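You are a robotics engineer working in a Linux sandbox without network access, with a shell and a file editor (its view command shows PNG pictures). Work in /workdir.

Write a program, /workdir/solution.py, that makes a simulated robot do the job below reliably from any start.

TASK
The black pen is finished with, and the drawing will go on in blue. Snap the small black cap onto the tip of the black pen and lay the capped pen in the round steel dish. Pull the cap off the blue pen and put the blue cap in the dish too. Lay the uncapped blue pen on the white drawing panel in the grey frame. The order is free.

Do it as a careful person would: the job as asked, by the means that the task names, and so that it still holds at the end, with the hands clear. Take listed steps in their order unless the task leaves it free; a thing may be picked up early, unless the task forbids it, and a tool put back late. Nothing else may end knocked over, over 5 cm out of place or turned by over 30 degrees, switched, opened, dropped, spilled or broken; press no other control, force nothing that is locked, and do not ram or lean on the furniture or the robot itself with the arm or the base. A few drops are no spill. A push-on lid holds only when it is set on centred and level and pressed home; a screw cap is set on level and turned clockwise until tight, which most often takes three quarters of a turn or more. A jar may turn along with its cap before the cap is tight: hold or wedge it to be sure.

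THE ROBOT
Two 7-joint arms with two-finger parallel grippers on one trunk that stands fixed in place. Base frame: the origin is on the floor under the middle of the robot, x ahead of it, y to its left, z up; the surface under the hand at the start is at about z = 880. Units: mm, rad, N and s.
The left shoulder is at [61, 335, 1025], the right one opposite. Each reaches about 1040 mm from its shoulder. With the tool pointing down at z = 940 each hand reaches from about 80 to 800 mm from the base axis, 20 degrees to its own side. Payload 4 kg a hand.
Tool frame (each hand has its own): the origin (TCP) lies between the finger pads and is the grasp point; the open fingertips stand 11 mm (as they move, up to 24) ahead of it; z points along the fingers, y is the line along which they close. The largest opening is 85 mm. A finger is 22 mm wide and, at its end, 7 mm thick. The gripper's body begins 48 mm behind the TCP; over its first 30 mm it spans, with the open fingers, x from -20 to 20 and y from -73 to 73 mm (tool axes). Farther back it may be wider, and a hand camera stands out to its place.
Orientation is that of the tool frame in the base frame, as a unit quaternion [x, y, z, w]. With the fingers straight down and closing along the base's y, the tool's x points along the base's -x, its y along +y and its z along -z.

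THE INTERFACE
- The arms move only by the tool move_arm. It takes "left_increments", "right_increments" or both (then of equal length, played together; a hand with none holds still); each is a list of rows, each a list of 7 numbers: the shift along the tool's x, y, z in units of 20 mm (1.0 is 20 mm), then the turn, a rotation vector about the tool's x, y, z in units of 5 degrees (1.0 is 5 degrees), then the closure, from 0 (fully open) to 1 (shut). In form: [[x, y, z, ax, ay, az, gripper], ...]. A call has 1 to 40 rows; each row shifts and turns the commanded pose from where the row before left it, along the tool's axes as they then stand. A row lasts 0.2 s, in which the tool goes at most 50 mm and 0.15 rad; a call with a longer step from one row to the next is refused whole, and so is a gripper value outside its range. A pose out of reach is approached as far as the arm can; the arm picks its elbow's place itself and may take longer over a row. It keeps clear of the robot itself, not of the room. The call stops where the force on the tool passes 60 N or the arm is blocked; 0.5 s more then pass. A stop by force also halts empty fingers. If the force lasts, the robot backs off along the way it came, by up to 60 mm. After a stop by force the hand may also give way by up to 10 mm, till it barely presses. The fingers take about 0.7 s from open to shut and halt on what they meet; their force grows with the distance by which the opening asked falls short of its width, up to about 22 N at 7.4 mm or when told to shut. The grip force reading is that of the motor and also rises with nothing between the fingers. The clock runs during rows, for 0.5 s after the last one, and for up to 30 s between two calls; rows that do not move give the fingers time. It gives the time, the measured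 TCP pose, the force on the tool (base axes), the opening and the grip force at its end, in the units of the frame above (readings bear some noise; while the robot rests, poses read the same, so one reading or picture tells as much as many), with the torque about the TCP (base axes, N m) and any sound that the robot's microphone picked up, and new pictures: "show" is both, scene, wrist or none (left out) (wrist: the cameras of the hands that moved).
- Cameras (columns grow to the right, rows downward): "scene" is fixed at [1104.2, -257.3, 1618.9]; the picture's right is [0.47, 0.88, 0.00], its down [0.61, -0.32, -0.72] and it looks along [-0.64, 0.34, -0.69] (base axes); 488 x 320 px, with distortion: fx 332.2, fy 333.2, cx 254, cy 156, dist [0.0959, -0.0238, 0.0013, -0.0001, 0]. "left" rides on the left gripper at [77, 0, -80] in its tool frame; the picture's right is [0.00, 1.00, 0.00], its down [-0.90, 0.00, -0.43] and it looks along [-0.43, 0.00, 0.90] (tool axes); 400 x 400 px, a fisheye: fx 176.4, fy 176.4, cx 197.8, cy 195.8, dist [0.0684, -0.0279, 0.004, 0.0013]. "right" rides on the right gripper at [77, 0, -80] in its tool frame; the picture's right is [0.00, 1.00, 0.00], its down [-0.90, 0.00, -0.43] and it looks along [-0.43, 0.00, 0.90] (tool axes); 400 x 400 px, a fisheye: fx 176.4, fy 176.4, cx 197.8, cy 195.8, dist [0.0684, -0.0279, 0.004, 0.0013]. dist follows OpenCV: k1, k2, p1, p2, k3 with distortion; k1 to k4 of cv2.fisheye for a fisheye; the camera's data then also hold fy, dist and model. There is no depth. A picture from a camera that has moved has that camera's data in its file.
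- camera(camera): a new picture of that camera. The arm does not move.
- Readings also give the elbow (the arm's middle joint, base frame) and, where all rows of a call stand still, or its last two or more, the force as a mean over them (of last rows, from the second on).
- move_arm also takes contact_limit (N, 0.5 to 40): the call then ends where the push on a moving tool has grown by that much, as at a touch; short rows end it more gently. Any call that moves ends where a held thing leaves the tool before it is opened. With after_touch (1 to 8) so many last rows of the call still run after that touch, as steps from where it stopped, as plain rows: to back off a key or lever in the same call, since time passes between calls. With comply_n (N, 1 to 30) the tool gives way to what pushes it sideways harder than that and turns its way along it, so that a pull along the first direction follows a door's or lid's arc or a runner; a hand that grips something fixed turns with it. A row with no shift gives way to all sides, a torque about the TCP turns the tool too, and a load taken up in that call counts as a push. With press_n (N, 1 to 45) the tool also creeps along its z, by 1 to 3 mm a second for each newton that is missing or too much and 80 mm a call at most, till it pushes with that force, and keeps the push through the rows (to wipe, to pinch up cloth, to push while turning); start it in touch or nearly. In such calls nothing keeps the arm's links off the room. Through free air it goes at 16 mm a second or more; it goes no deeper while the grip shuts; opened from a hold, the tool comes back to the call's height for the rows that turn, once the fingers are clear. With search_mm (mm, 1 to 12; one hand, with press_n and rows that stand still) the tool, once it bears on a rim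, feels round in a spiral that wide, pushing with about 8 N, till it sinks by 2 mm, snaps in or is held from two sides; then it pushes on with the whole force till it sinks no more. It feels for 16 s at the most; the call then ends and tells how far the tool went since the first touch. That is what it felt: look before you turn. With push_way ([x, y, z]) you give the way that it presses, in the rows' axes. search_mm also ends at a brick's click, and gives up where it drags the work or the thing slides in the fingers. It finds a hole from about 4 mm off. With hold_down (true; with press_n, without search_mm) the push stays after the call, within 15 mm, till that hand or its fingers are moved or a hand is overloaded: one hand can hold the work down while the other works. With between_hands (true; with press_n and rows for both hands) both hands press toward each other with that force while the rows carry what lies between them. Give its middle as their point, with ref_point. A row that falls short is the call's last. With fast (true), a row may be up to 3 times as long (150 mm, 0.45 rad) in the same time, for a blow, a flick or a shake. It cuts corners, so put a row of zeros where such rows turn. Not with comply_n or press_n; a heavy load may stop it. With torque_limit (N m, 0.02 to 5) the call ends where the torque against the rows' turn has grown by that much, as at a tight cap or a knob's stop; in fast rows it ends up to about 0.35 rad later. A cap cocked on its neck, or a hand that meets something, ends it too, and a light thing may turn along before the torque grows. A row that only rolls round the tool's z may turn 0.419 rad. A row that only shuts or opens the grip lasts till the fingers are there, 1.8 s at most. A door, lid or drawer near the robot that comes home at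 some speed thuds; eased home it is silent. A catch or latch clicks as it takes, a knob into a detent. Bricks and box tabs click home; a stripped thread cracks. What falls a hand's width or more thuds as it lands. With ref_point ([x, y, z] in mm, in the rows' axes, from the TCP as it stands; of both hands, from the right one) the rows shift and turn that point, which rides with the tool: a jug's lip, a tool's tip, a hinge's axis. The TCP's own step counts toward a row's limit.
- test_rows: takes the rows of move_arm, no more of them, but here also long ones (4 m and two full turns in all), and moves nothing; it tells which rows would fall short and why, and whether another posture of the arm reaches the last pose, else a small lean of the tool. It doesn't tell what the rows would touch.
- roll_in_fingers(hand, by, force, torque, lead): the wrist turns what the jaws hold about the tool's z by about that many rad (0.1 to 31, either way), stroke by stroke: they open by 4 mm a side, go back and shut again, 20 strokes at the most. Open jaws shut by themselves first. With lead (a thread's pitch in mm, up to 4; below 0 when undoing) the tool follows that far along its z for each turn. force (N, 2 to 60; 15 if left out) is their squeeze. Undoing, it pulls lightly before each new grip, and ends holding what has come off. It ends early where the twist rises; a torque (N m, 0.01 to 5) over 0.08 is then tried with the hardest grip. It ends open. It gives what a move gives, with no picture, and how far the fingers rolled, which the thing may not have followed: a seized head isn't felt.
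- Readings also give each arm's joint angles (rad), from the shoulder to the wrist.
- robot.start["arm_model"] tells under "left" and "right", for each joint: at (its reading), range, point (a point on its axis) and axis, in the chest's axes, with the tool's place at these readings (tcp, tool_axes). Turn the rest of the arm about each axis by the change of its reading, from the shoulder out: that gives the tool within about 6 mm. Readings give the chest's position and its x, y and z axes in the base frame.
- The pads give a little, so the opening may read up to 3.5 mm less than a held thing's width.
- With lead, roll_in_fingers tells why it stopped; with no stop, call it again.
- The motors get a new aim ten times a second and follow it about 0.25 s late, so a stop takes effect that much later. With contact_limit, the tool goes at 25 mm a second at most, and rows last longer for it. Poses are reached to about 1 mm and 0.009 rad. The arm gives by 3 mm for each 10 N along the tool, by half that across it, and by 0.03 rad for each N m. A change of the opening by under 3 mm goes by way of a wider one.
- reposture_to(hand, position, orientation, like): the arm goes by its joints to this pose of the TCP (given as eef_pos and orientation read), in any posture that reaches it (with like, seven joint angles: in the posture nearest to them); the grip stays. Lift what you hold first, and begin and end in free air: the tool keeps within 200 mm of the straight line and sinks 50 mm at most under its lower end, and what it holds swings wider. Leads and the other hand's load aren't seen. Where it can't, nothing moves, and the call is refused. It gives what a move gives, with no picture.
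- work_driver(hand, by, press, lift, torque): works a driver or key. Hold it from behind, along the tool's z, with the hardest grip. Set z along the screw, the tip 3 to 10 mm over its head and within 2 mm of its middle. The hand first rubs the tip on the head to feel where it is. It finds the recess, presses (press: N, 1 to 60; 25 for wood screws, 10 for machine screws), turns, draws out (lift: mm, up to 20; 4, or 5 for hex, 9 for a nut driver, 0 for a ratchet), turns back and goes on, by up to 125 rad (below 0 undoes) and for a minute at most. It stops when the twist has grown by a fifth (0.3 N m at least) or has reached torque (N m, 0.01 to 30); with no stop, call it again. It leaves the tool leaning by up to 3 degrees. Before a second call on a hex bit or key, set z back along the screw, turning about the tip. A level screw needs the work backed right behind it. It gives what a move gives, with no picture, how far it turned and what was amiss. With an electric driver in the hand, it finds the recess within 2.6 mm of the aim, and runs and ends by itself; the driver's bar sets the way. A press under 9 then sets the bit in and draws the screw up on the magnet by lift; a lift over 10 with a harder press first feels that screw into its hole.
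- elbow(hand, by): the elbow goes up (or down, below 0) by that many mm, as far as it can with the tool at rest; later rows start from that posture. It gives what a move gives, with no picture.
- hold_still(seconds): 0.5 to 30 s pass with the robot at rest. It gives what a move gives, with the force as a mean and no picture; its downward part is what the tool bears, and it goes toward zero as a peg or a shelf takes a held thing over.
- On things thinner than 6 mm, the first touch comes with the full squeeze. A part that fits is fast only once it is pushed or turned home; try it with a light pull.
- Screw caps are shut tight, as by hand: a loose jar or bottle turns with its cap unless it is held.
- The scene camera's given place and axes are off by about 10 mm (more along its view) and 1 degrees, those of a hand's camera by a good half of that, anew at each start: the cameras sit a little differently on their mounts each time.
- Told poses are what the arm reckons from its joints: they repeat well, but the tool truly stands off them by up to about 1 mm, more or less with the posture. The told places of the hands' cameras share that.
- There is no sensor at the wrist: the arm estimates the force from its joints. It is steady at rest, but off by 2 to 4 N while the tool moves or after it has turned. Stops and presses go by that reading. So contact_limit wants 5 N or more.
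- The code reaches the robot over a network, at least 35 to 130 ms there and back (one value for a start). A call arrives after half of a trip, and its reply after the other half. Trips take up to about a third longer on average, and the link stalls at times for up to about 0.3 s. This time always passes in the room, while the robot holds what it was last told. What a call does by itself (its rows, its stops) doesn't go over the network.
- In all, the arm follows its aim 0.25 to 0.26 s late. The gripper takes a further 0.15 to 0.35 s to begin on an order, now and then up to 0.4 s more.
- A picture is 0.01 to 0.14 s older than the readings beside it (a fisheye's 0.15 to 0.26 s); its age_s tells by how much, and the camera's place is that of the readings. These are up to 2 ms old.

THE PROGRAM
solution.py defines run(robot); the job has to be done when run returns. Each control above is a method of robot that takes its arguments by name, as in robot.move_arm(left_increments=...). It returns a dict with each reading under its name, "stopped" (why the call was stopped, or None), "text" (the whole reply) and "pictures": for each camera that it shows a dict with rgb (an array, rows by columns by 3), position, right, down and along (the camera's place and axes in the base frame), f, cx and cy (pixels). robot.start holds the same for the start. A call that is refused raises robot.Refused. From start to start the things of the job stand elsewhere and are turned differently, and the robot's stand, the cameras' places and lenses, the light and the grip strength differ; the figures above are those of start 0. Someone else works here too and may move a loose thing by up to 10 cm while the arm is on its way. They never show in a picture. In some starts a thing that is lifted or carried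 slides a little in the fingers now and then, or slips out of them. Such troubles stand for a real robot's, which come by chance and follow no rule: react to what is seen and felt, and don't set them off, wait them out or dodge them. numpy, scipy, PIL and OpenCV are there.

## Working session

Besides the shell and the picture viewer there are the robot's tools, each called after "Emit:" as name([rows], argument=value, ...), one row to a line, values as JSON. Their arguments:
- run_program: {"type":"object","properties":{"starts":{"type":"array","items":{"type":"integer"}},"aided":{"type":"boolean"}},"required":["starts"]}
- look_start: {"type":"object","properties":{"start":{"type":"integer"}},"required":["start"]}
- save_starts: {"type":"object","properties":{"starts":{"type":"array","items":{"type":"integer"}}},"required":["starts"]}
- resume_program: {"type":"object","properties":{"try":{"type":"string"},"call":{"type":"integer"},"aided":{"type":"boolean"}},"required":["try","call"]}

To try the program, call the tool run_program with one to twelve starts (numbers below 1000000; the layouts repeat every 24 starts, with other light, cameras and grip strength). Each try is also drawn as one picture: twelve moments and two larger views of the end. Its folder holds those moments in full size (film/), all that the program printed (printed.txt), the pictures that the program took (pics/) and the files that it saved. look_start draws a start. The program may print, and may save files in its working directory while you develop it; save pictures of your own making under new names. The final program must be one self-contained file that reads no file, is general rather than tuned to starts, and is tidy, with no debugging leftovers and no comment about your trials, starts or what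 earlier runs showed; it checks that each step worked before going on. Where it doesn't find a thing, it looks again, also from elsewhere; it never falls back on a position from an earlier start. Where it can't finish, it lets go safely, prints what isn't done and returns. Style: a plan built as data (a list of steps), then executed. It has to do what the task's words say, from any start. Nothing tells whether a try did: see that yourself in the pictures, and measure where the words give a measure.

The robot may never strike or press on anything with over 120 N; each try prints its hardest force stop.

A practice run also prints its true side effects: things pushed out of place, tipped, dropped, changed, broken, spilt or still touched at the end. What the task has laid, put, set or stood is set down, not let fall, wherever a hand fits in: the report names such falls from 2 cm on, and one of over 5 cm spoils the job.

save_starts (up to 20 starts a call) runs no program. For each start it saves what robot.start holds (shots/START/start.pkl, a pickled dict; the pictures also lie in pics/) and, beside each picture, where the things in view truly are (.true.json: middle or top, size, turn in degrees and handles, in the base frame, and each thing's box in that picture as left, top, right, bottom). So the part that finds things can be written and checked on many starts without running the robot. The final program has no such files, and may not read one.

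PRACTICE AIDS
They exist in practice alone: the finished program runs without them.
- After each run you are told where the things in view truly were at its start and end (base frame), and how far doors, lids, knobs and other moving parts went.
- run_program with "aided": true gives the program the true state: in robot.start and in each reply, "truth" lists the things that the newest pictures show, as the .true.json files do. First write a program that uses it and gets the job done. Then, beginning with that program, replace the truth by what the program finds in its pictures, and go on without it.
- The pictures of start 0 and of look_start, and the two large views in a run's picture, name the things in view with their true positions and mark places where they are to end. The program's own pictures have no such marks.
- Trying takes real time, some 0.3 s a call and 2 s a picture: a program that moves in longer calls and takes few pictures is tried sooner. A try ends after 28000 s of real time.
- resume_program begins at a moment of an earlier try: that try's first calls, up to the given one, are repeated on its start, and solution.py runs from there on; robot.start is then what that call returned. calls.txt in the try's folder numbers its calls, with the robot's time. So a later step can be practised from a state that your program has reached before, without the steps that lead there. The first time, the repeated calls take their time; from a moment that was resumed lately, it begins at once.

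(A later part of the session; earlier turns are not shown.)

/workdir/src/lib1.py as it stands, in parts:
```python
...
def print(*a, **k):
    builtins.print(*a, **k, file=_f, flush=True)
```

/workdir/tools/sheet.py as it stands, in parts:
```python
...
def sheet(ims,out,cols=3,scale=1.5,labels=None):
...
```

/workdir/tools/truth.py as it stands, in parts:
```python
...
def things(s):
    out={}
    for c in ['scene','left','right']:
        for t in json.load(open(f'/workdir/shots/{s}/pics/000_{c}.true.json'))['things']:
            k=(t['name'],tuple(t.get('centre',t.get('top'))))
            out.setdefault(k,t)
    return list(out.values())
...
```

```bash
cd /workdir && cat tools/gripmodel.py tools/cam.py tools/meas.py tools/sheet.py tools/truth.py
```

```text
import pickle,glob,sys,numpy as np,cv2
from scipy.spatial.transform import Rotation as Rot
from scipy.ndimage import map_coordinates
from scipy.optimize import least_squares
from scipy.sparse import lil_matrix
np.set_printoptions(precision=2,suppress=True,linewidth=200)
K=[0.0684,-0.0279,0.004,0.0013];F=176.4;C=np.array([197.8,195.8])
a=np.radians(25.5);R0=np.array([[0,1,0],[-np.cos(a),0,-np.sin(a)],[-np.sin(a),0,np.cos(a)]]);O=np.array([77,0,-80.])
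def proj(m,P):
    m=np.atleast_2d(m)
    q=(P[None]-O-m[:,None,:3])@R0.T@Rot.from_rotvec(np.radians(m[:,3:6])).as_matrix()
    r=np.hypot(q[...,0],q[...,1])+1e-9;t=np.arctan2(r,q[...,2]);t2=t*t
    return q[...,:2]*(F*t*(1+t2*(K[0]+t2*(K[1]+t2*(K[2]+t2*K[3]))))/r)[...,None]+C
def ray(m,uv):
    d=(np.array(uv,float)-C)/F;r=np.hypot(*d);t=np.linspace(0,1.5,500);t2=t*t
    th=np.interp(r,t*(1+t2*(K[0]+t2*(K[1]+t2*(K[2]+t2*K[3])))),t)
    return np.r_[d/r*np.sin(th),np.cos(th)]@Rot.from_rotvec(np.radians(m[3:6])).as_matrix().T@R0
def samp(im,uv): return map_coordinates(im,[uv[...,1],uv[...,0]],order=1,mode='nearest')
ims=[]
for s in range(40):
    d=pickle.load(open(f'shots/{s}/start.pkl','rb'))
    try: L=pickle.load(open(f'runs/011_start{s}/log.pkl','rb'))
    except Exception: L=[]
    for h in ['left','right']:
        p=[d['pictures'][h]]+[l['pic'] for l in L if l['cam']==h and l['read'][h+'_gripper_width']>84.5]
        ims.append(((s,h),[cv2.GaussianBlur(q['rgb'][...,:2].astype(np.float32).mean(2),(0,0),.6) for q in p]))
P=np.array([[11,-42.6,10],[11,42.6,10],[11,-42.6,-26.5],[11,42.6,-26.5],[-11,-42.6,-26.5],[-11,42.6,-26.5]])
U=np.array([[133,234],[277,233],[114,277],[299,275],[127.5,302],[284.5,299]])
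m0=least_squares(lambda m:np.r_[(proj(m,P)[0]-U).ravel(),m[3:]/.4],np.zeros(6));print(m0.x,m0.fun);m0=m0.x
seg=[((127.5,233.5),(132,233.6),9.5,9.5),((138.7,238),(141,253),6,-9),((140,264),(129,297),-11,-11),((98,272),(111,249),7,7),((37,314),(47,292),13.5,13.5),((73,286),(81,285),7,7),((172,330.5),(187,331),28,28),((194,332.2),(208,335.5),28,28),((150,343.5),(157,339.5),30,30),((158,339),(166,336.8),30,30),((53,284),(58,281.5),13.5,13.5),((63,281.2),(67,283.5),13.5,13.5),((86.5,282),(92,278.3),17,17)]
def back(uv,x):
    d=ray(m0,uv);o=O+m0[:3];return o+d*(x-o[0])/d[0]
S=np.array([[back(a,x0),back(b,x1)] for a,b,x0,x1 in seg])
n=4
def pieces(S):
    S=np.concatenate([S,S[:,::-1]*[1,-1,1]])
    t=np.linspace(0,1,n+1)[:,None]
    Q=S[:,:1]+t*(S[:,1:]-S[:,:1])
    return Q[:,:-1].reshape(-1,3),Q[:,1:].reshape(-1,3)
def pn(m,S):
    A,B=pieces(S);a,b=proj(m,A),proj(m,B);t=b-a;t/=np.linalg.norm(t,axis=-1,keepdims=True)
    return (a+b)/2,np.stack([t[...,1],-t[...,0]],-1)
def edges(im,p,nr,reach):
    o=np.arange(-reach,reach+.01,.125)
    q=p[:,None]+o[:,None]*nr[:,None]
    hi,lo=samp(im,q+nr[:,None]),samp(im,q-nr[:,None]);g=hi-lo
    k=g.argmax(1);i=np.arange(len(k))
    w=np.clip(g-.8*g.max(1,keepdims=True),0,None)*(abs(o-o[k][:,None])<1.3)+1e-12
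    off=(w*o).sum(1)/w.sum(1)
    ok=(g[i,k]/(hi+lo)[i,k]>.15)&(k>3)&(k<len(o)-4)&(np.linalg.norm(p-C,axis=1)<198)
    return p+off[:,None]*nr,ok
SIG=np.array([4,4,4,.45,.45,.45,.3])
def fitcam(I,m,S,reaches):
    for reach in reaches:
        p,nr=pn(m,S);p,nr=p[0],nr[0]
        E=[edges(im,p,nr,reach) for im in I]
        def f(m):
            p=pn(m,S)[0][0]
            return np.concatenate([(((p-e)*nr).sum(1)+m[6])[ok]/.25 for e,ok in E]+[m/SIG])
        r=least_squares(f,m,loss='cauchy',f_scale=max(reach*.7,1.5));m=r.x
    return m,E,nr
g=np.arange(-12,12.1,1.5);G=np.stack(np.meshgrid(g,g,g),-1).reshape(-1,3);G=np.c_[G,np.zeros((len(G),4))]
for it in range(5):
    p,nr=pn(G,S);ms=[];obs=[]
    for key,I in ims:
        sc=0
        for im in I:
            hi,lo=samp(im,p+3*nr),samp(im,p-3*nr);sc=sc+np.clip((hi-lo)/(hi+lo+1),-.1,.4).mean(1)
        m,E,n_=fitcam(I,G[sc.argmax()],S,[5,3,2.5]);ms.append(m);obs.append((E,n_))
    ms=np.array(ms);ns=S.size;S0=S.copy();D=S0[:,1]-S0[:,0];D/=np.linalg.norm(D,axis=1,keepdims=True)
    def res(S,m,E,nr):
        p=pn(m,S)[0][0]
        return np.concatenate([(((p-e)*nr).sum(1)+m[6])[ok]/.25 for e,ok in E])
    def pri(S):
        return np.r_[((S-S0)*D[:,None]).sum(2).ravel()*30,(S-S0).ravel()/3,(S[2,:,0]+11)*10,(S[1:3,:,1].ravel()+42.6)*30,(S[1,:,2]-11)*3,(S[3:,0,0]-S[3:,1,0])*3,(S[0,0,0]-S[0,1,0])*3]
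    for k in range(8):
        N=ns+7*len(ms);H=np.zeros((N,N));b=np.zeros(N);al=[]
        for j,(m,(E,nr)) in enumerate(zip(ms,obs)):
            r=res(S,m,E,nr);w=1/(1+(r/1.5)**2);al.append(r)
            J=np.array([(res(S+1e-4*e.reshape(S.shape),m,E,nr)-r)/1e-4 for e in np.eye(ns)]+[(res(S,m+1e-4*e,E,nr)-r)/1e-4 for e in np.eye(7)]).T
            ix=np.r_[np.arange(ns),ns+7*j+np.arange(7)]
            H[np.ix_(ix,ix)]+=J.T@(J*w[:,None]);b[ix]+=J.T@(w*r)
            H[ix[ns:],ix[ns:]]+=4/SIG**2;b[ix[ns:]]+=4*m/SIG**2
        r=pri(S);J=np.array([(pri(S+1e-4*e.reshape(S.shape))-r)/1e-4 for e in np.eye(ns)]).T
        H[:ns,:ns]+=J.T@J;b[:ns]+=J.T@r
        d=-np.linalg.solve(H,b);S=S+d[:ns].reshape(S.shape);ms=ms+d[ns:].reshape(-1,7)
    print(it,'med',np.median(abs(np.concatenate(al)))*.25,'mean',ms.mean(0),'std',ms.std(0),'max',abs(ms).max(0),'worst',np.sort([np.median(abs(r))*.25 for r in al])[-4:],flush=True)
print(S.reshape(-1,6))
pickle.dump((S,{k:m for (k,_),m in zip(ims,ms)}),open('grip.pkl','wb'))
for (key,I),m in list(zip(ims,ms))[2:8]:
    print(key,m); print(np.array([fitcam([im],m,S,[2.5,2.5])[0]-m for im in I]).std(0))
import numpy as np,cv2
def project(p,P):
    R=np.array([p['right'],p['down'],p['along']]);q=(np.asarray(P,float)-p['position'])@R.T
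    k=p['dist']
    if p['model']=='fisheye':
        r=np.hypot(q[...,0],q[...,1])+1e-9;t=np.arctan2(r,q[...,2]);t2=t*t
        s=t*(1+t2*(k[0]+t2*(k[1]+t2*(k[2]+t2*k[3]))))/r
        x,y=q[...,0]*s,q[...,1]*s
    else:
        a,b=q[...,0]/q[...,2],q[...,1]/q[...,2];r2=a*a+b*b;s=1+r2*(k[0]+r2*(k[1]+r2*k[4]))
        x=a*s+2*k[2]*a*b+k[3]*(r2+2*a*a);y=b*s+k[2]*(r2+2*b*b)+2*k[3]*a*b
    return np.stack([p['f']*x+p['cx'],p['fy']*y+p['cy']],-1)
def plane(p,o,u,v,nu,nv,res):
    a=(np.arange(nu)-(nu-1)/2)*res;b=(np.arange(nv)-(nv-1)/2)*res
    P=np.array(o,float)+a[None,:,None]*np.array(u,float)+b[:,None,None]*np.array(v,float)
    uv=project(p,P).astype(np.float32)
    return cv2.remap(p['rgb'],uv[...,0],uv[...,1],cv2.INTER_CUBIC)
import sys;sys.path.insert(0,'tools')
from cam import *;import pickle
from scipy.spatial.transform import Rotation as Rot
S,MS=pickle.load(open('grip.pkl','rb'))
a=np.radians(25.5);R0=np.array([[0,1,0],[-np.cos(a),0,-np.sin(a)],[-np.sin(a),0,np.cos(a)]]);O=np.array([77,0,-80.])
def get(s,tag,cam,k=0):
    l=[l for l in pickle.load(open(f'runs/011_start{s}/log.pkl','rb')) if l['tag']==tag and l['cam']==cam][k]
    m=MS[(s,cam)];M=Rot.from_quat(l['read'][cam+'_orientation']).as_matrix();t=np.array(l['read'][cam+'_eef_pos'])
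    R=Rot.from_rotvec(np.radians(m[3:6])).as_matrix().T@R0@M.T
    p=dict(l['pic']);p.update(position=t+M@(O+m[:3]),right=R[0],down=R[1],along=R[2])
    return p,l,t,M
def ticks(i,res,step=10):
    i=np.ascontiguousarray((255*np.clip(i/np.percentile(i,99),0,1)**.8).astype(np.uint8));h,w=i.shape[:2]
    for k in range(-40,41):
        x=int(round((w-1)/2+k*step/res));y=int(round((h-1)/2+k*step/res))
        cv2.line(i,(x,0),(x,8 if k else 20),(255,0,0));cv2.line(i,(0,y),(8 if k else 20,y),(255,0,0))
    return i
p,l,t,M=get(3,'black','left',1);A=plane(p,[508,-1,885.5],[1,0,0],[0,-1,0],1600,160,.1)
p,l,t,M=get(3,'blue','right',1);B=plane(p,[508,-250,885.5],[1,0,0],[0,-1,0],1600,160,.1)
p,l,t,M=get(15,'capped','left');Cc=plane(p,t+M@[0,0,19.5],M[:,0],M[:,1],1600,200,.1)
p,l,t,M=get(3,'dish','left');D=plane(p,[476,432,921],[1,0,0],[0,-1,0],480,480,.4)
p,l,t,M=get(3,'up2','left');E=plane(p,[476,432,893],[1,0,0],[0,-1,0],480,480,.4)
p,l,t,M=get(3,'panel','right');Fp=plane(p,[748,74,889],[0,1,0],[1,0,0],640,480,.55)
cv2.imwrite('view/a.png',np.vstack([ticks(A,.1),ticks(B,.1),ticks(Cc,.1),np.hstack([ticks(D,.4),ticks(E,.4),ticks(Fp,.55)])])[...,::-1])
import sys,pickle,cv2,numpy as np
def sheet(ims,out,cols=3,scale=1.5,labels=None):
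    ims=[cv2.resize(i,None,fx=scale,fy=scale,interpolation=cv2.INTER_CUBIC) for i in ims]
    h=max(i.shape[0] for i in ims);w=max(i.shape[1] for i in ims)
    rows=(len(ims)+cols-1)//cols
    a=np.zeros((h*rows,w*min(cols,len(ims)),3),np.uint8)
    for k,i in enumerate(ims):
        if i.ndim==2: i=np.dstack([i]*3)
        i=np.ascontiguousarray(i)
        if labels: cv2.putText(i,str(labels[k]),(3,14),0,0.5,(255,60,60),1)
        a[k//cols*h:k//cols*h+i.shape[0],k%cols*w:k%cols*w+i.shape[1]]=i
    cv2.imwrite(out,a[...,::-1])
if __name__=='__main__':
    L=pickle.load(open(sys.argv[1]+'/log.pkl','rb'))
    idx=eval(sys.argv[2]) if len(sys.argv)>2 and sys.argv[2]!='-' else range(len(L))
    cols=int(sys.argv[3]) if len(sys.argv)>3 else 3
    sc=float(sys.argv[4]) if len(sys.argv)>4 else 1.5
    c=eval(sys.argv[5]) if len(sys.argv)>5 else (0,0,1000,1000)
    sheet([L[i]['pic']['rgb'][c[1]:c[3],c[0]:c[2]] for i in idx],'/workdir/view/a.png',cols,sc,[f"{i} {L[i]['cam']} {L[i]['tag']}" for i in idx])
import json,sys
def things(s):
    out={}
    for c in ['scene','left','right']:
        for t in json.load(open(f'/workdir/shots/{s}/pics/000_{c}.true.json'))['things']:
            k=(t['name'],tuple(t.get('centre',t.get('top'))))
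            out.setdefault(k,t)
    return list(out.values())
if __name__=='__main__':
    import pickle
    for s in range(int(sys.argv[1]),int(sys.argv[2])):
        d=pickle.load(open(f'/workdir/shots/{s}/start.pkl','rb'))
        print('==',s,d['left_eef_pos'],d['right_eef_pos'],d['chest position'],d['pictures']['scene']['position'])
        for t in sorted(things(s),key=lambda t:t['name']):
            if 'lever' in t['name']: continue
            print('   ',t['name'],t.get('centre',t.get('top')),t.get('size'),t.get('yaw'),t.get('tilt'),t.get('foot_top_z'))
```

```bash
cd /workdir && python3 tools/sheet.py runs/011_start3 "range(0,16)" 4 1.1 && cp view/a.png view/b.png && python3 tools/sheet.py runs/011_start3 "range(16,29)" 4 1.1; python3 -c "
import pickle
L=pickle.load(open('runs/011_start3/log.pkl','rb'));print(len(L));print([(i,l['tag'],l['cam']) for i,l in enumerate(L)]); print({k:v for k,v in L[0]['pic'].items() if k!='rgb'}); print(L[0]['read'].keys())"
```

```text
29
[(0, 'survey', 'left'), (1, 'survey', 'right'), (2, 'panel', 'right'), (3, 'black', 'left'), (4, 'black', 'left'), (5, 'held', 'left'), (6, 'captop', 'right'), (7, 'cap', 'right'), (8, 'cap', 'right'), (9, 'held', 'right'), (10, 'pre', 'left'), (11, 'pre', 'right'), (12, 'capped', 'left'), (13, 'capped', 'right'), (14, 'dish', 'left'), (15, 'dish', 'left'), (16, 'up', 'left'), (17, 'blue', 'right'), (18, 'blue', 'right'), (19, 'held', 'right'), (20, 'bpre', 'left'), (21, 'bpre', 'right'), (22, 'off', 'left'), (23, 'off', 'right'), (24, 'dish2', 'left'), (25, 'dish2', 'left'), (26, 'up2', 'left'), (27, 'panel', 'right'), (28, 'up3', 'right')]
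{'position': array([ 476. ,  230.7, 1169.8]), 'right': array([ 7.0e-04, -1.0e+00,  3.5e-03]), 'down': array([-9.038e-01,  9.000e-04,  4.280e-01]), 'along': array([-0.428 , -0.0036, -0.9037]), 'f': 176.4, 'cx': 197.8, 'cy': 195.8, 'fy': 176.4, 'dist': array([ 0.0684, -0.0279,  0.004 ,  0.0013]), 'model': 'fisheye', 'age_s': 0.205}
dict_keys(['stopped', 'text', 'time', 'left_eef_pos', 'left_orientation', 'left_force', 'left_moment', 'left_gripper_width', 'left_grasp_force', 'left_joint angles', 'left_elbow', 'right_eef_pos', 'right_orientation', 'right_force', 'right_moment', 'right_gripper_width', 'right_grasp_force', 'right_joint angles', 'right_elbow', "left joints allow a turn about the tool's z of", "right joints allow a turn about the tool's z of", 'chest position', 'chest axes'])
```

View /workdir/view/b.png

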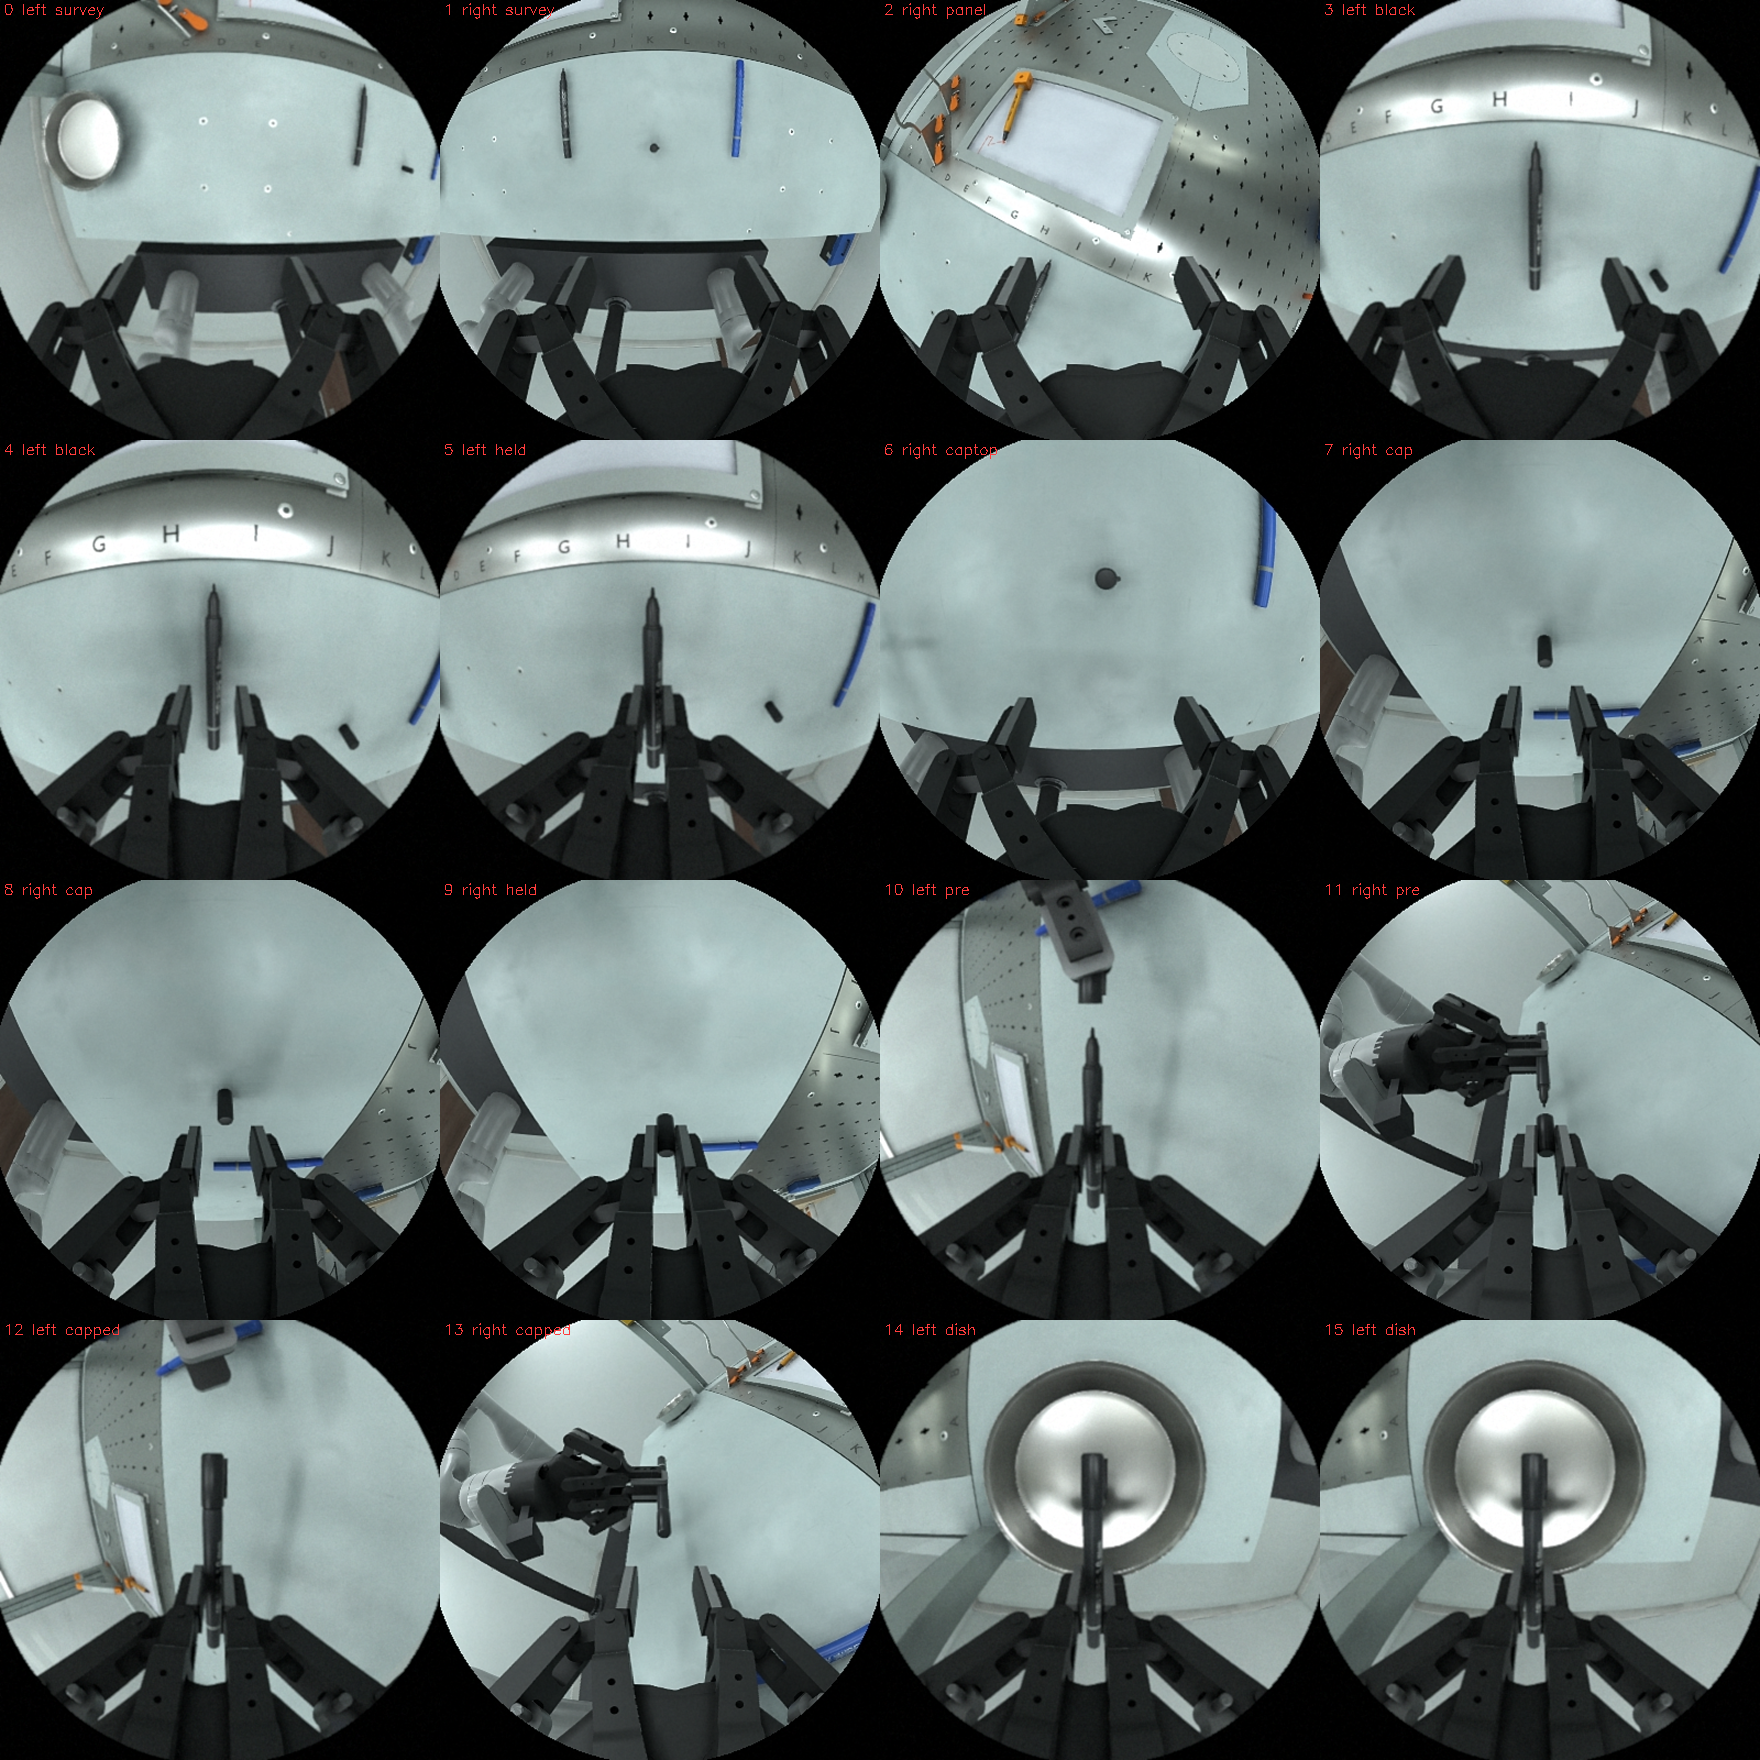

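View /workdir/view/a.png

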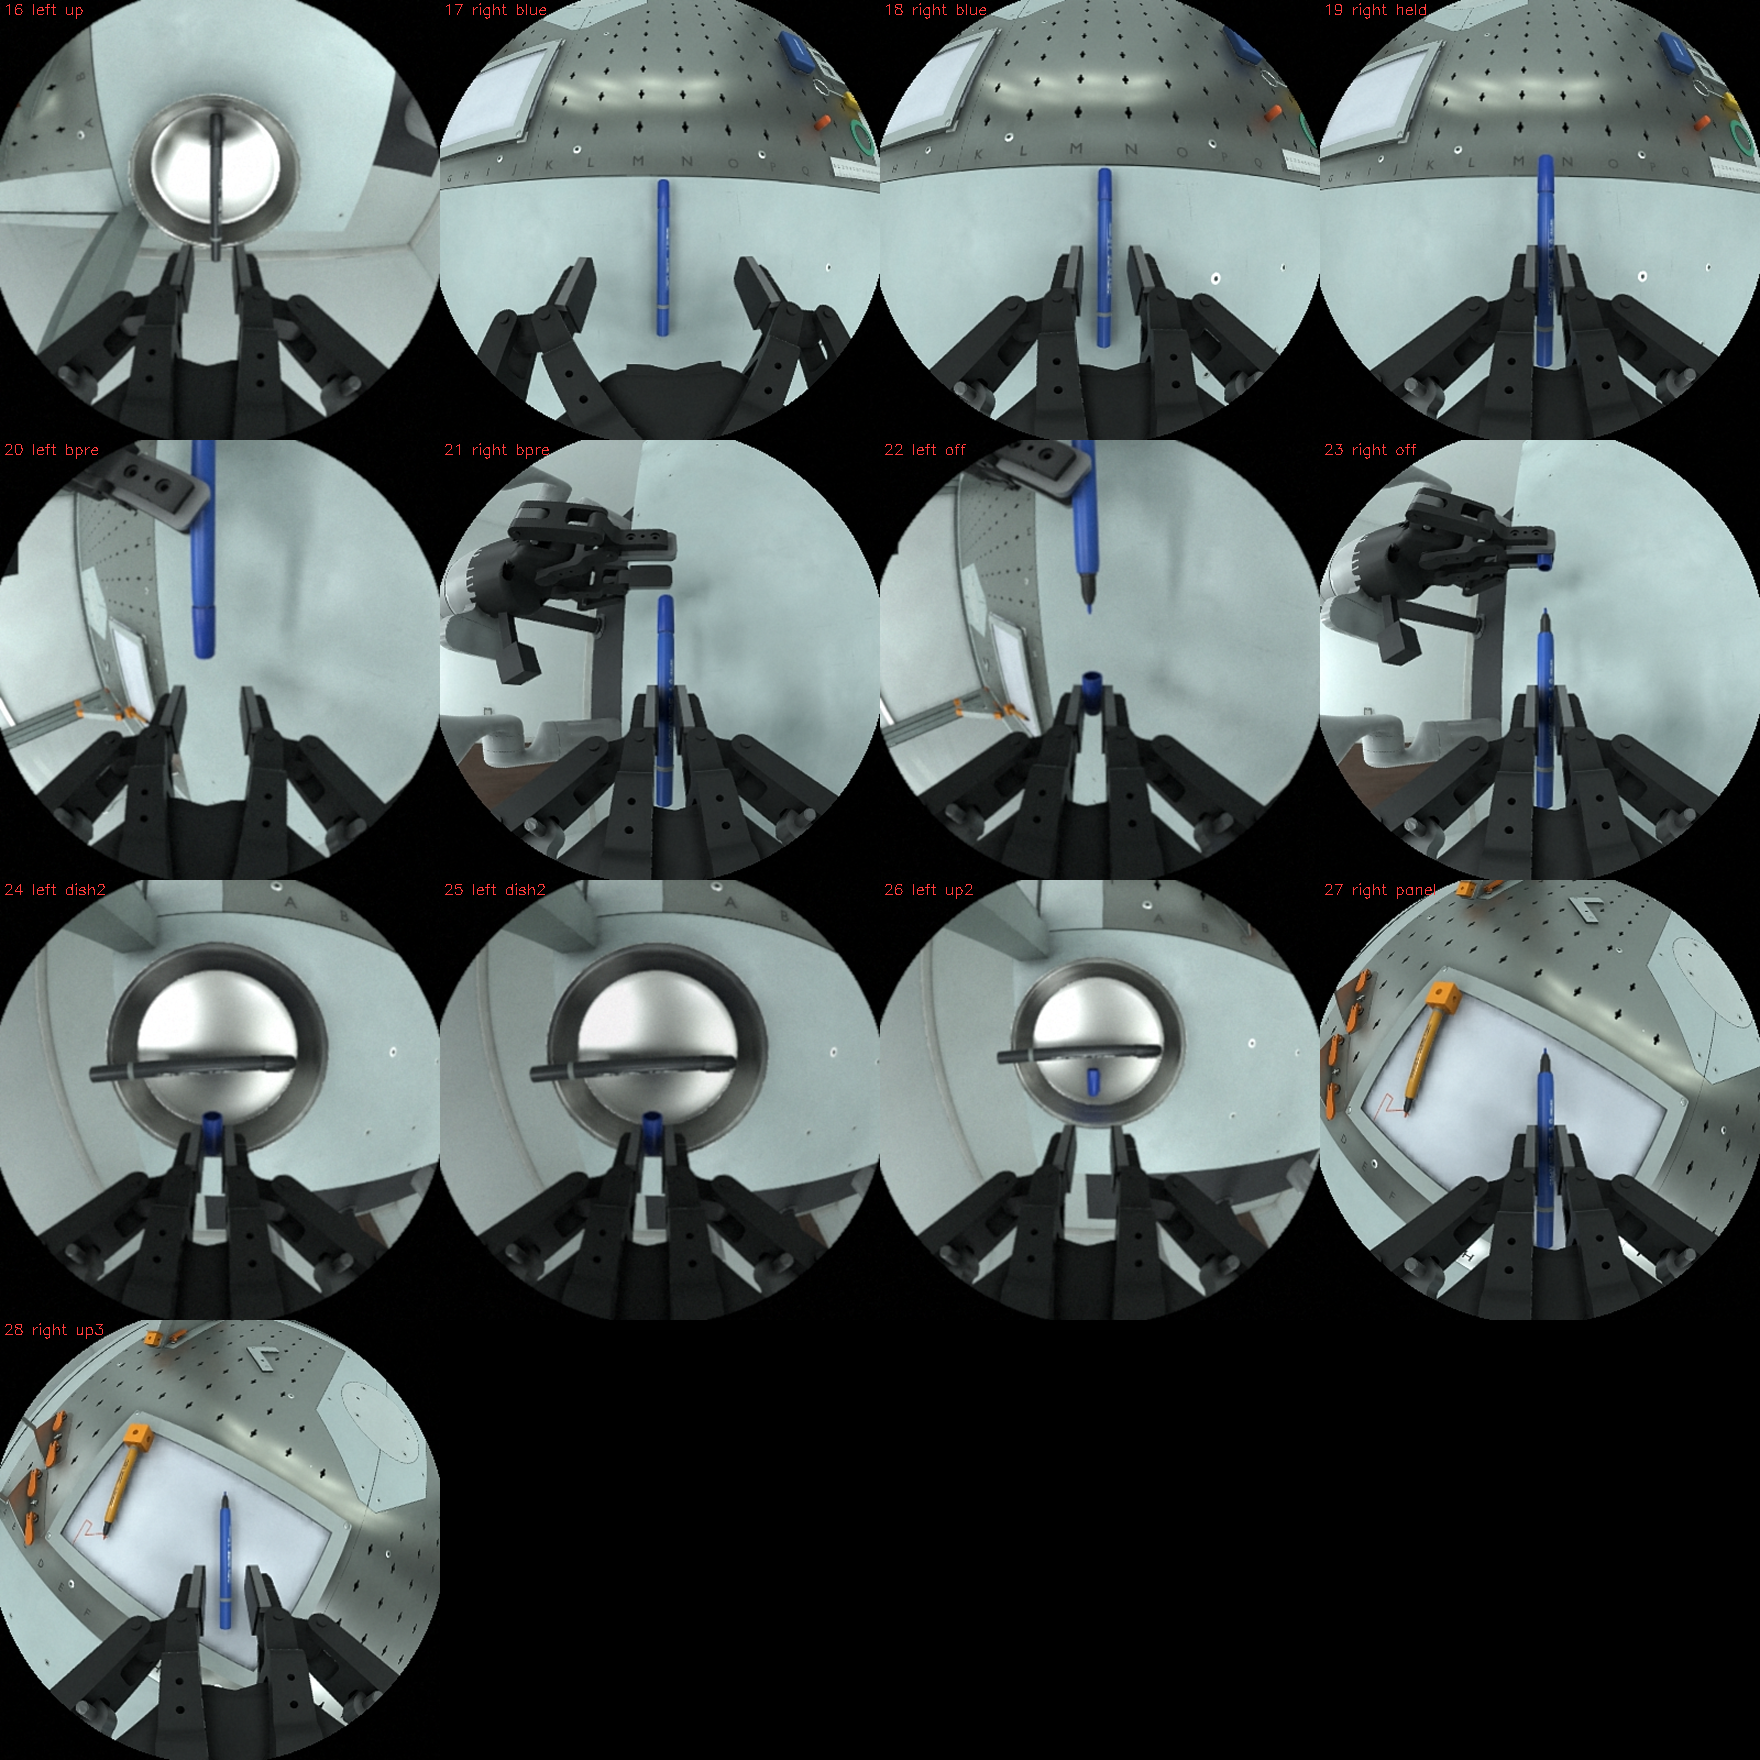

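View /workdir/start0/pics/000_scene.png

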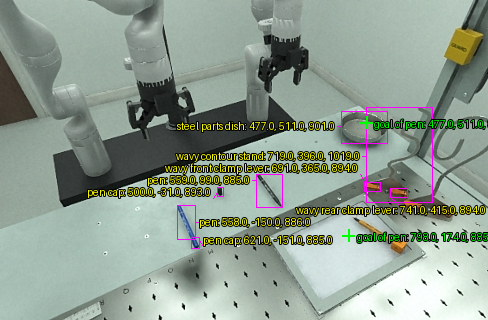

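```bash
cd /workdir && python3 - <<'E'
import sys;sys.path.insert(0,'tools')
from truth import things
import pickle,numpy as np
for t in things(0): print(t['name'],t.get('centre',t.get('top')),t.get('size'),t.get('yaw'))
for s in range(24):
    T=things(s);pan=[t for t in T if 'top' in t][0]['top'];d=[t for t in T if 'dish' in t['name']]
    st=pickle.load(open(f'shots/{s}/start.pkl','rb'))
    print(s,'cap',pan[0]-298,pan[1]-205,'dish',d[0]['centre'] if d else None,st['left_eef_pos'],st['right_eef_pos'],st['pictures']['left']['f'],st['pictures']['right']['f'])
print([ (j['range']) for j in st['arm_model']['left']['joints']] if 'joints' in st['arm_model']['left'] else st['arm_model']['left'])
print(st["left joints allow a turn about the tool's z of"] if "left joints allow a turn about the tool's z of" in st else '')
E
sed -n 1,200p runs/011_start3/out.txt | grep -v truth | cut -c1-150 | sed -n 14,34p
```

```text
pen [559.0, 99.0, 885.0] [11.0, 11.0, 137.0] -90.0
steel parts dish [477.0, 511.0, 901.0] [150.0, 146.0, 42.0] 174.0
pen [558.0, -150.0, 886.0] [11.0, 11.0, 137.0] -90.0
white drawing panel [798.0, 174.0, 885.0] [250.0, 150.0] -90.0
pen cap [500.0, -31.0, 893.0] [13.0, 12.0, 27.0] -90.0
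pen cap [621.0, -151.0, 885.0] [13.0, 12.0, 27.0] -90.0
wavy front clamp lever [691.0, 365.0, 894.0] None None
wavy contour stand [719.0, 396.0, 1019.0] [116.0, 39.0, 285.0] -135.0
pen cap [730.0, -373.0, 893.0] [13.0, 12.0, 27.0] -70.0
wavy rear clamp lever [741.0, 415.0, 894.0] None None
0 cap 500.0 -31.0 dish [477.0, 511.0, 901.0] [401.8, 223.2, 1115.5] [441.6, -128.6, 1111.7] 176.4 176.4
1 cap 400.0 -31.0 dish [306.0, 217.0, 901.0] [409.9, 210.2, 1111.2] [432.3, -158.3, 1130.6] 176.4 176.4
2 cap 450.0 -81.0 dish [429.0, 317.0, 901.0] [395.5, 235.0, 1160.4] [446.6, -110.7, 1063.1] 176.4 176.4
3 cap 450.0 -131.0 dish [476.0, 432.0, 901.0] [399.2, 228.1, 1155.4] [438.1, -139.3, 1098.7] 176.4 176.4
4 cap 500.0 -81.0 dish [471.0, 226.0, 901.0] [427.3, 168.2, 1131.7] [428.6, -166.9, 1099.6] 176.4 176.4
5 cap 450.0 -131.0 dish [383.0, 177.0, 901.0] [432.9, 156.2, 1128.1] [394.6, -236.6, 1153.9] 176.4 176.4
6 cap 450.0 -131.0 dish [521.0, 116.0, 901.0] [352.0, 132.1, 1190.6] [419.0, -189.2, 1098.0] 176.4 176.4
7 cap 450.0 -81.0 dish [365.0, 390.0, 901.0] [399.7, 228.2, 1101.0] [450.9, -89.5, 1085.5] 176.4 176.4
8 cap 450.0 -81.0 dish [387.0, 329.0, 901.0] [414.8, 199.3, 1114.1] [351.0, -135.6, 1175.0] 176.4 176.4
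9 cap 500.0 -81.0 dish [558.0, 267.0, 901.0] [413.6, 201.3, 1123.3] [417.6, -192.0, 1087.2] 176.4 176.4
10 cap 450.0 -81.0 dish [402.0, 426.0, 901.0] [414.1, 200.0, 1092.8] [356.7, -118.8, 1180.6] 176.4 176.4
11 cap 450.0 -81.0 dish [438.0, 466.0, 901.0] [390.1, 243.4, 1151.8] [359.5, -109.7, 1172.0] 176.4 176.4
12 cap 500.0 -131.0 dish [547.0, 200.0, 901.0] [357.8, 115.7, 1191.8] [408.0, -212.4, 1127.0] 176.4 176.4
13 cap 450.0 -81.0 dish [487.0, 305.0, 901.0] [401.1, 225.4, 1102.7] [359.3, -110.7, 1151.9] 176.4 176.4
14 cap 450.0 -81.0 dish [399.0, 461.0, 901.0] [406.6, 215.9, 1092.3] [355.3, -122.5, 1176.5] 176.4 176.4
15 cap 450.0 -81.0 dish [419.0, 283.0, 901.0] [402.2, 222.3, 1132.9] [356.8, -119.1, 1156.9] 176.4 176.4
16 cap 500.0 -31.0 dish [485.0, 350.0, 901.0] [378.5, 261.7, 1173.3] [354.4, -126.0, 1173.1] 176.4 176.4
17 cap 500.0 -31.0 dish [434.0, 432.0, 901.0] [396.3, 233.3, 1186.2] [451.7, -86.9, 1095.7] 176.4 176.4
18 cap 450.0 -81.0 dish [457.0, 288.0, 901.0] [403.1, 219.7, 1118.7] [433.0, -154.1, 1094.0] 176.4 176.4
19 cap 400.0 -31.0 dish [347.0, 525.0, 901.0] [382.2, 255.9, 1128.1] [452.1, -79.6, 1062.6] 176.4 176.4
20 cap 450.0 -81.0 dish [443.0, 279.0, 901.0] [349.8, 138.6, 1169.5] [431.0, -160.0, 1146.6] 176.4 176.4
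21 cap 400.0 -131.0 dish [438.0, 135.0, 901.0] [428.9, 165.2, 1139.9] [393.5, -238.3, 1132.7] 176.4 176.4
22 cap 450.0 -31.0 dish [363.0, 441.0, 901.0] [445.5, 310.4, 1089.7] [371.9, -57.8, 1181.8] 176.4 176.4
23 cap 400.0 -81.0 dish [314.0, 295.0, 901.0] [421.4, 183.8, 1152.8] [422.4, -181.3, 1086.3] 176.4 176.4
{'at': [0.01658, 0.21433, -0.48049, 1.29922, 0.09826, 1.65178, 2.66215], 'range': [[-3.05433, 3.05433], [-2.19911, 2.19911], [-3.05433, 3.05433], [0.03491, 2.53073], [-3.05433, 3.05433], [-2.04204, 2.04204], [-3.05433, 3.05433]], 'point': [[60.0, 330.0, -128.4], [60.1, 335.4, 0.0], [104.9, 341.0, 205.6], [146.7, 334.7, 411.8], [328.1, 233.2, 429.1], [421.7, 184.3, 437.6], [421.5, 184.1, 270.2]], 'axis': [[0.0, 0.0, -1.0], [0.0166, 0.9999, 0.0], [0.2127, -0.0035, 0.9771], [0.4662, 0.8792, -0.0983], [0.8843, -0.46, 0.0803], [0.4615, 0.8872, -0.0006], [-0.0008, -0.0003, -1.0]], 'slides': [False, False, False, False, False, False, False], 'tcp': [421.3, 184.1, 128.1], 'tool_axes': [[-1.0, 0.0002, 0.0008], [0.0002, 1.0, -0.0003], [-0.0008, -0.0003, -1.0]]}

t33 r [ 449.5 -122.3  941.6] e[-0.5  0.5  0.5] 0.1 F [1.8, -0.1, -0.6] w 30.4 0.1  
t35 r [ 449.8 -122.9  915.6] e[-0.2 -0.1 -0.5] 0.1 F [2.1, -0.7, -0.4] w 30.4 0.0  
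t36 r [ 449.7 -123.1  916.3]  F [1.9, -0.7, -0.5] w 11.5 25.8  
t38 r [ 449.6 -122.7  966.6] e[-0.4  0.1  0.5] 0.1 F [1.1, -0.1, -2.7] w 11.5 26.0  
t42 r [ 433.2 -206.5  946.6] e[-0.6  0.6  0.8] 0.4 F [4.4, -3.0, -4.2] w 11.5 25.7  
t43 l [414.  -73.8 953.3] e[-0.2 -1.3 -0.5] 0.4 F [-0.5, 1.3, -0.9] w 10.8 26.0  
t43 r [ 432.6 -188.5  945.7] e[-1.2  0.6 -0.1] 0.4 F [3.9, -4.6, -4.6] w 11.5 26.0  
t46 r [ 432.7 -158.6  945.9] e[-1.1  0.5  0.1] 0.2 F [3.5, -3.6, -5.4] w 11.5 25.9  
t49 r [ 437.1 -144.7  943.6] e[ 3.3 -9.6 -2.2] 0.8 F [5.2, -21.7, -6.9] w 11.5 25.8  ['snap']
t51 r [ 432.8 -157.7  945.7] e[-1.   0.4 -0.1] 0.1 F [3.1, -1.2, -5.5] w 11.5 25.2  
t52 r [ 433.  -157.8  945.8]  F [3.2, -1.9, -4.8] w 34.7 0.2  
t53 r [ 433.3 -208.3  946.5] e[-0.5 -0.2  0.7] 0.3 F [4.0, -3.3, -4.8] w 34.7 0.2  
t58 l [427.   27.5 969.1] e[-1.   0.  -0.4] 0.4 F [-0.4, -0.9, -2.0] w 10.8 25.8  
t58 r [ 427.4 -310.   990.9] e[-0.6  1.   0.9] 0.2 F [2.8, 0.8, -1.6] w 34.7 0.1  
t62 l [474.7 489.3 964.3] e[-1.3 -1.2 -0.2] 0.5 F [-2.6, -1.9, -2.6] w 10.8 25.6  
t64 l [474.6 491.  964.6] e[-1.4  0.5  0.1] 0.5 F [-0.9, -1.3, -1.7] w 10.8 25.3  
t65 l [474.6 442.1 974.5] e[-1.4 -0.1  0.5] 0.6 F [-2.4, 0.4, -0.2] w 10.8 25.8  
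t70 l [475.  441.9 934.1] e[-1.  -0.3  5.1] 0.6 F [1.2, -1.5, 1.5] w 10.8 25.7 stopped in row 23 (left hand): the force on the tool changed ['the forc
t71 l [474.8 442.7 934.7] e[-0.2  0.8 -0.4] 0.6 F [-0.3, -0.9, -0.3] w 10.8 25.8  
t72 l [474.7 442.7 934.7]  F [0.2, -2.2, -0.2] w 24.8 0.0  
t74 l [ 475.1  441.9 1006.1] e[0.1 0.  1. ] 0.5 F [1.8, -2.1, -1.3] w 24.8 0.0  
```

```bash
cd /workdir && python3 - <<'E'
import sys;sys.path.insert(0,'tools')
from sheet import sheet
import pickle
ims=[];lab=[]
for s in [1,2,5,6,7,9,12,15,21]:
    L=pickle.load(open(f'runs/011_start{s}/log.pkl','rb'))
    for i in (0,2): ims.append(L[i]['pic']['rgb']);lab.append(f'{s} {L[i]["tag"]}')
sheet(ims,'view/a.png',6,0.8,lab)
E
```

```text
(no output)
```

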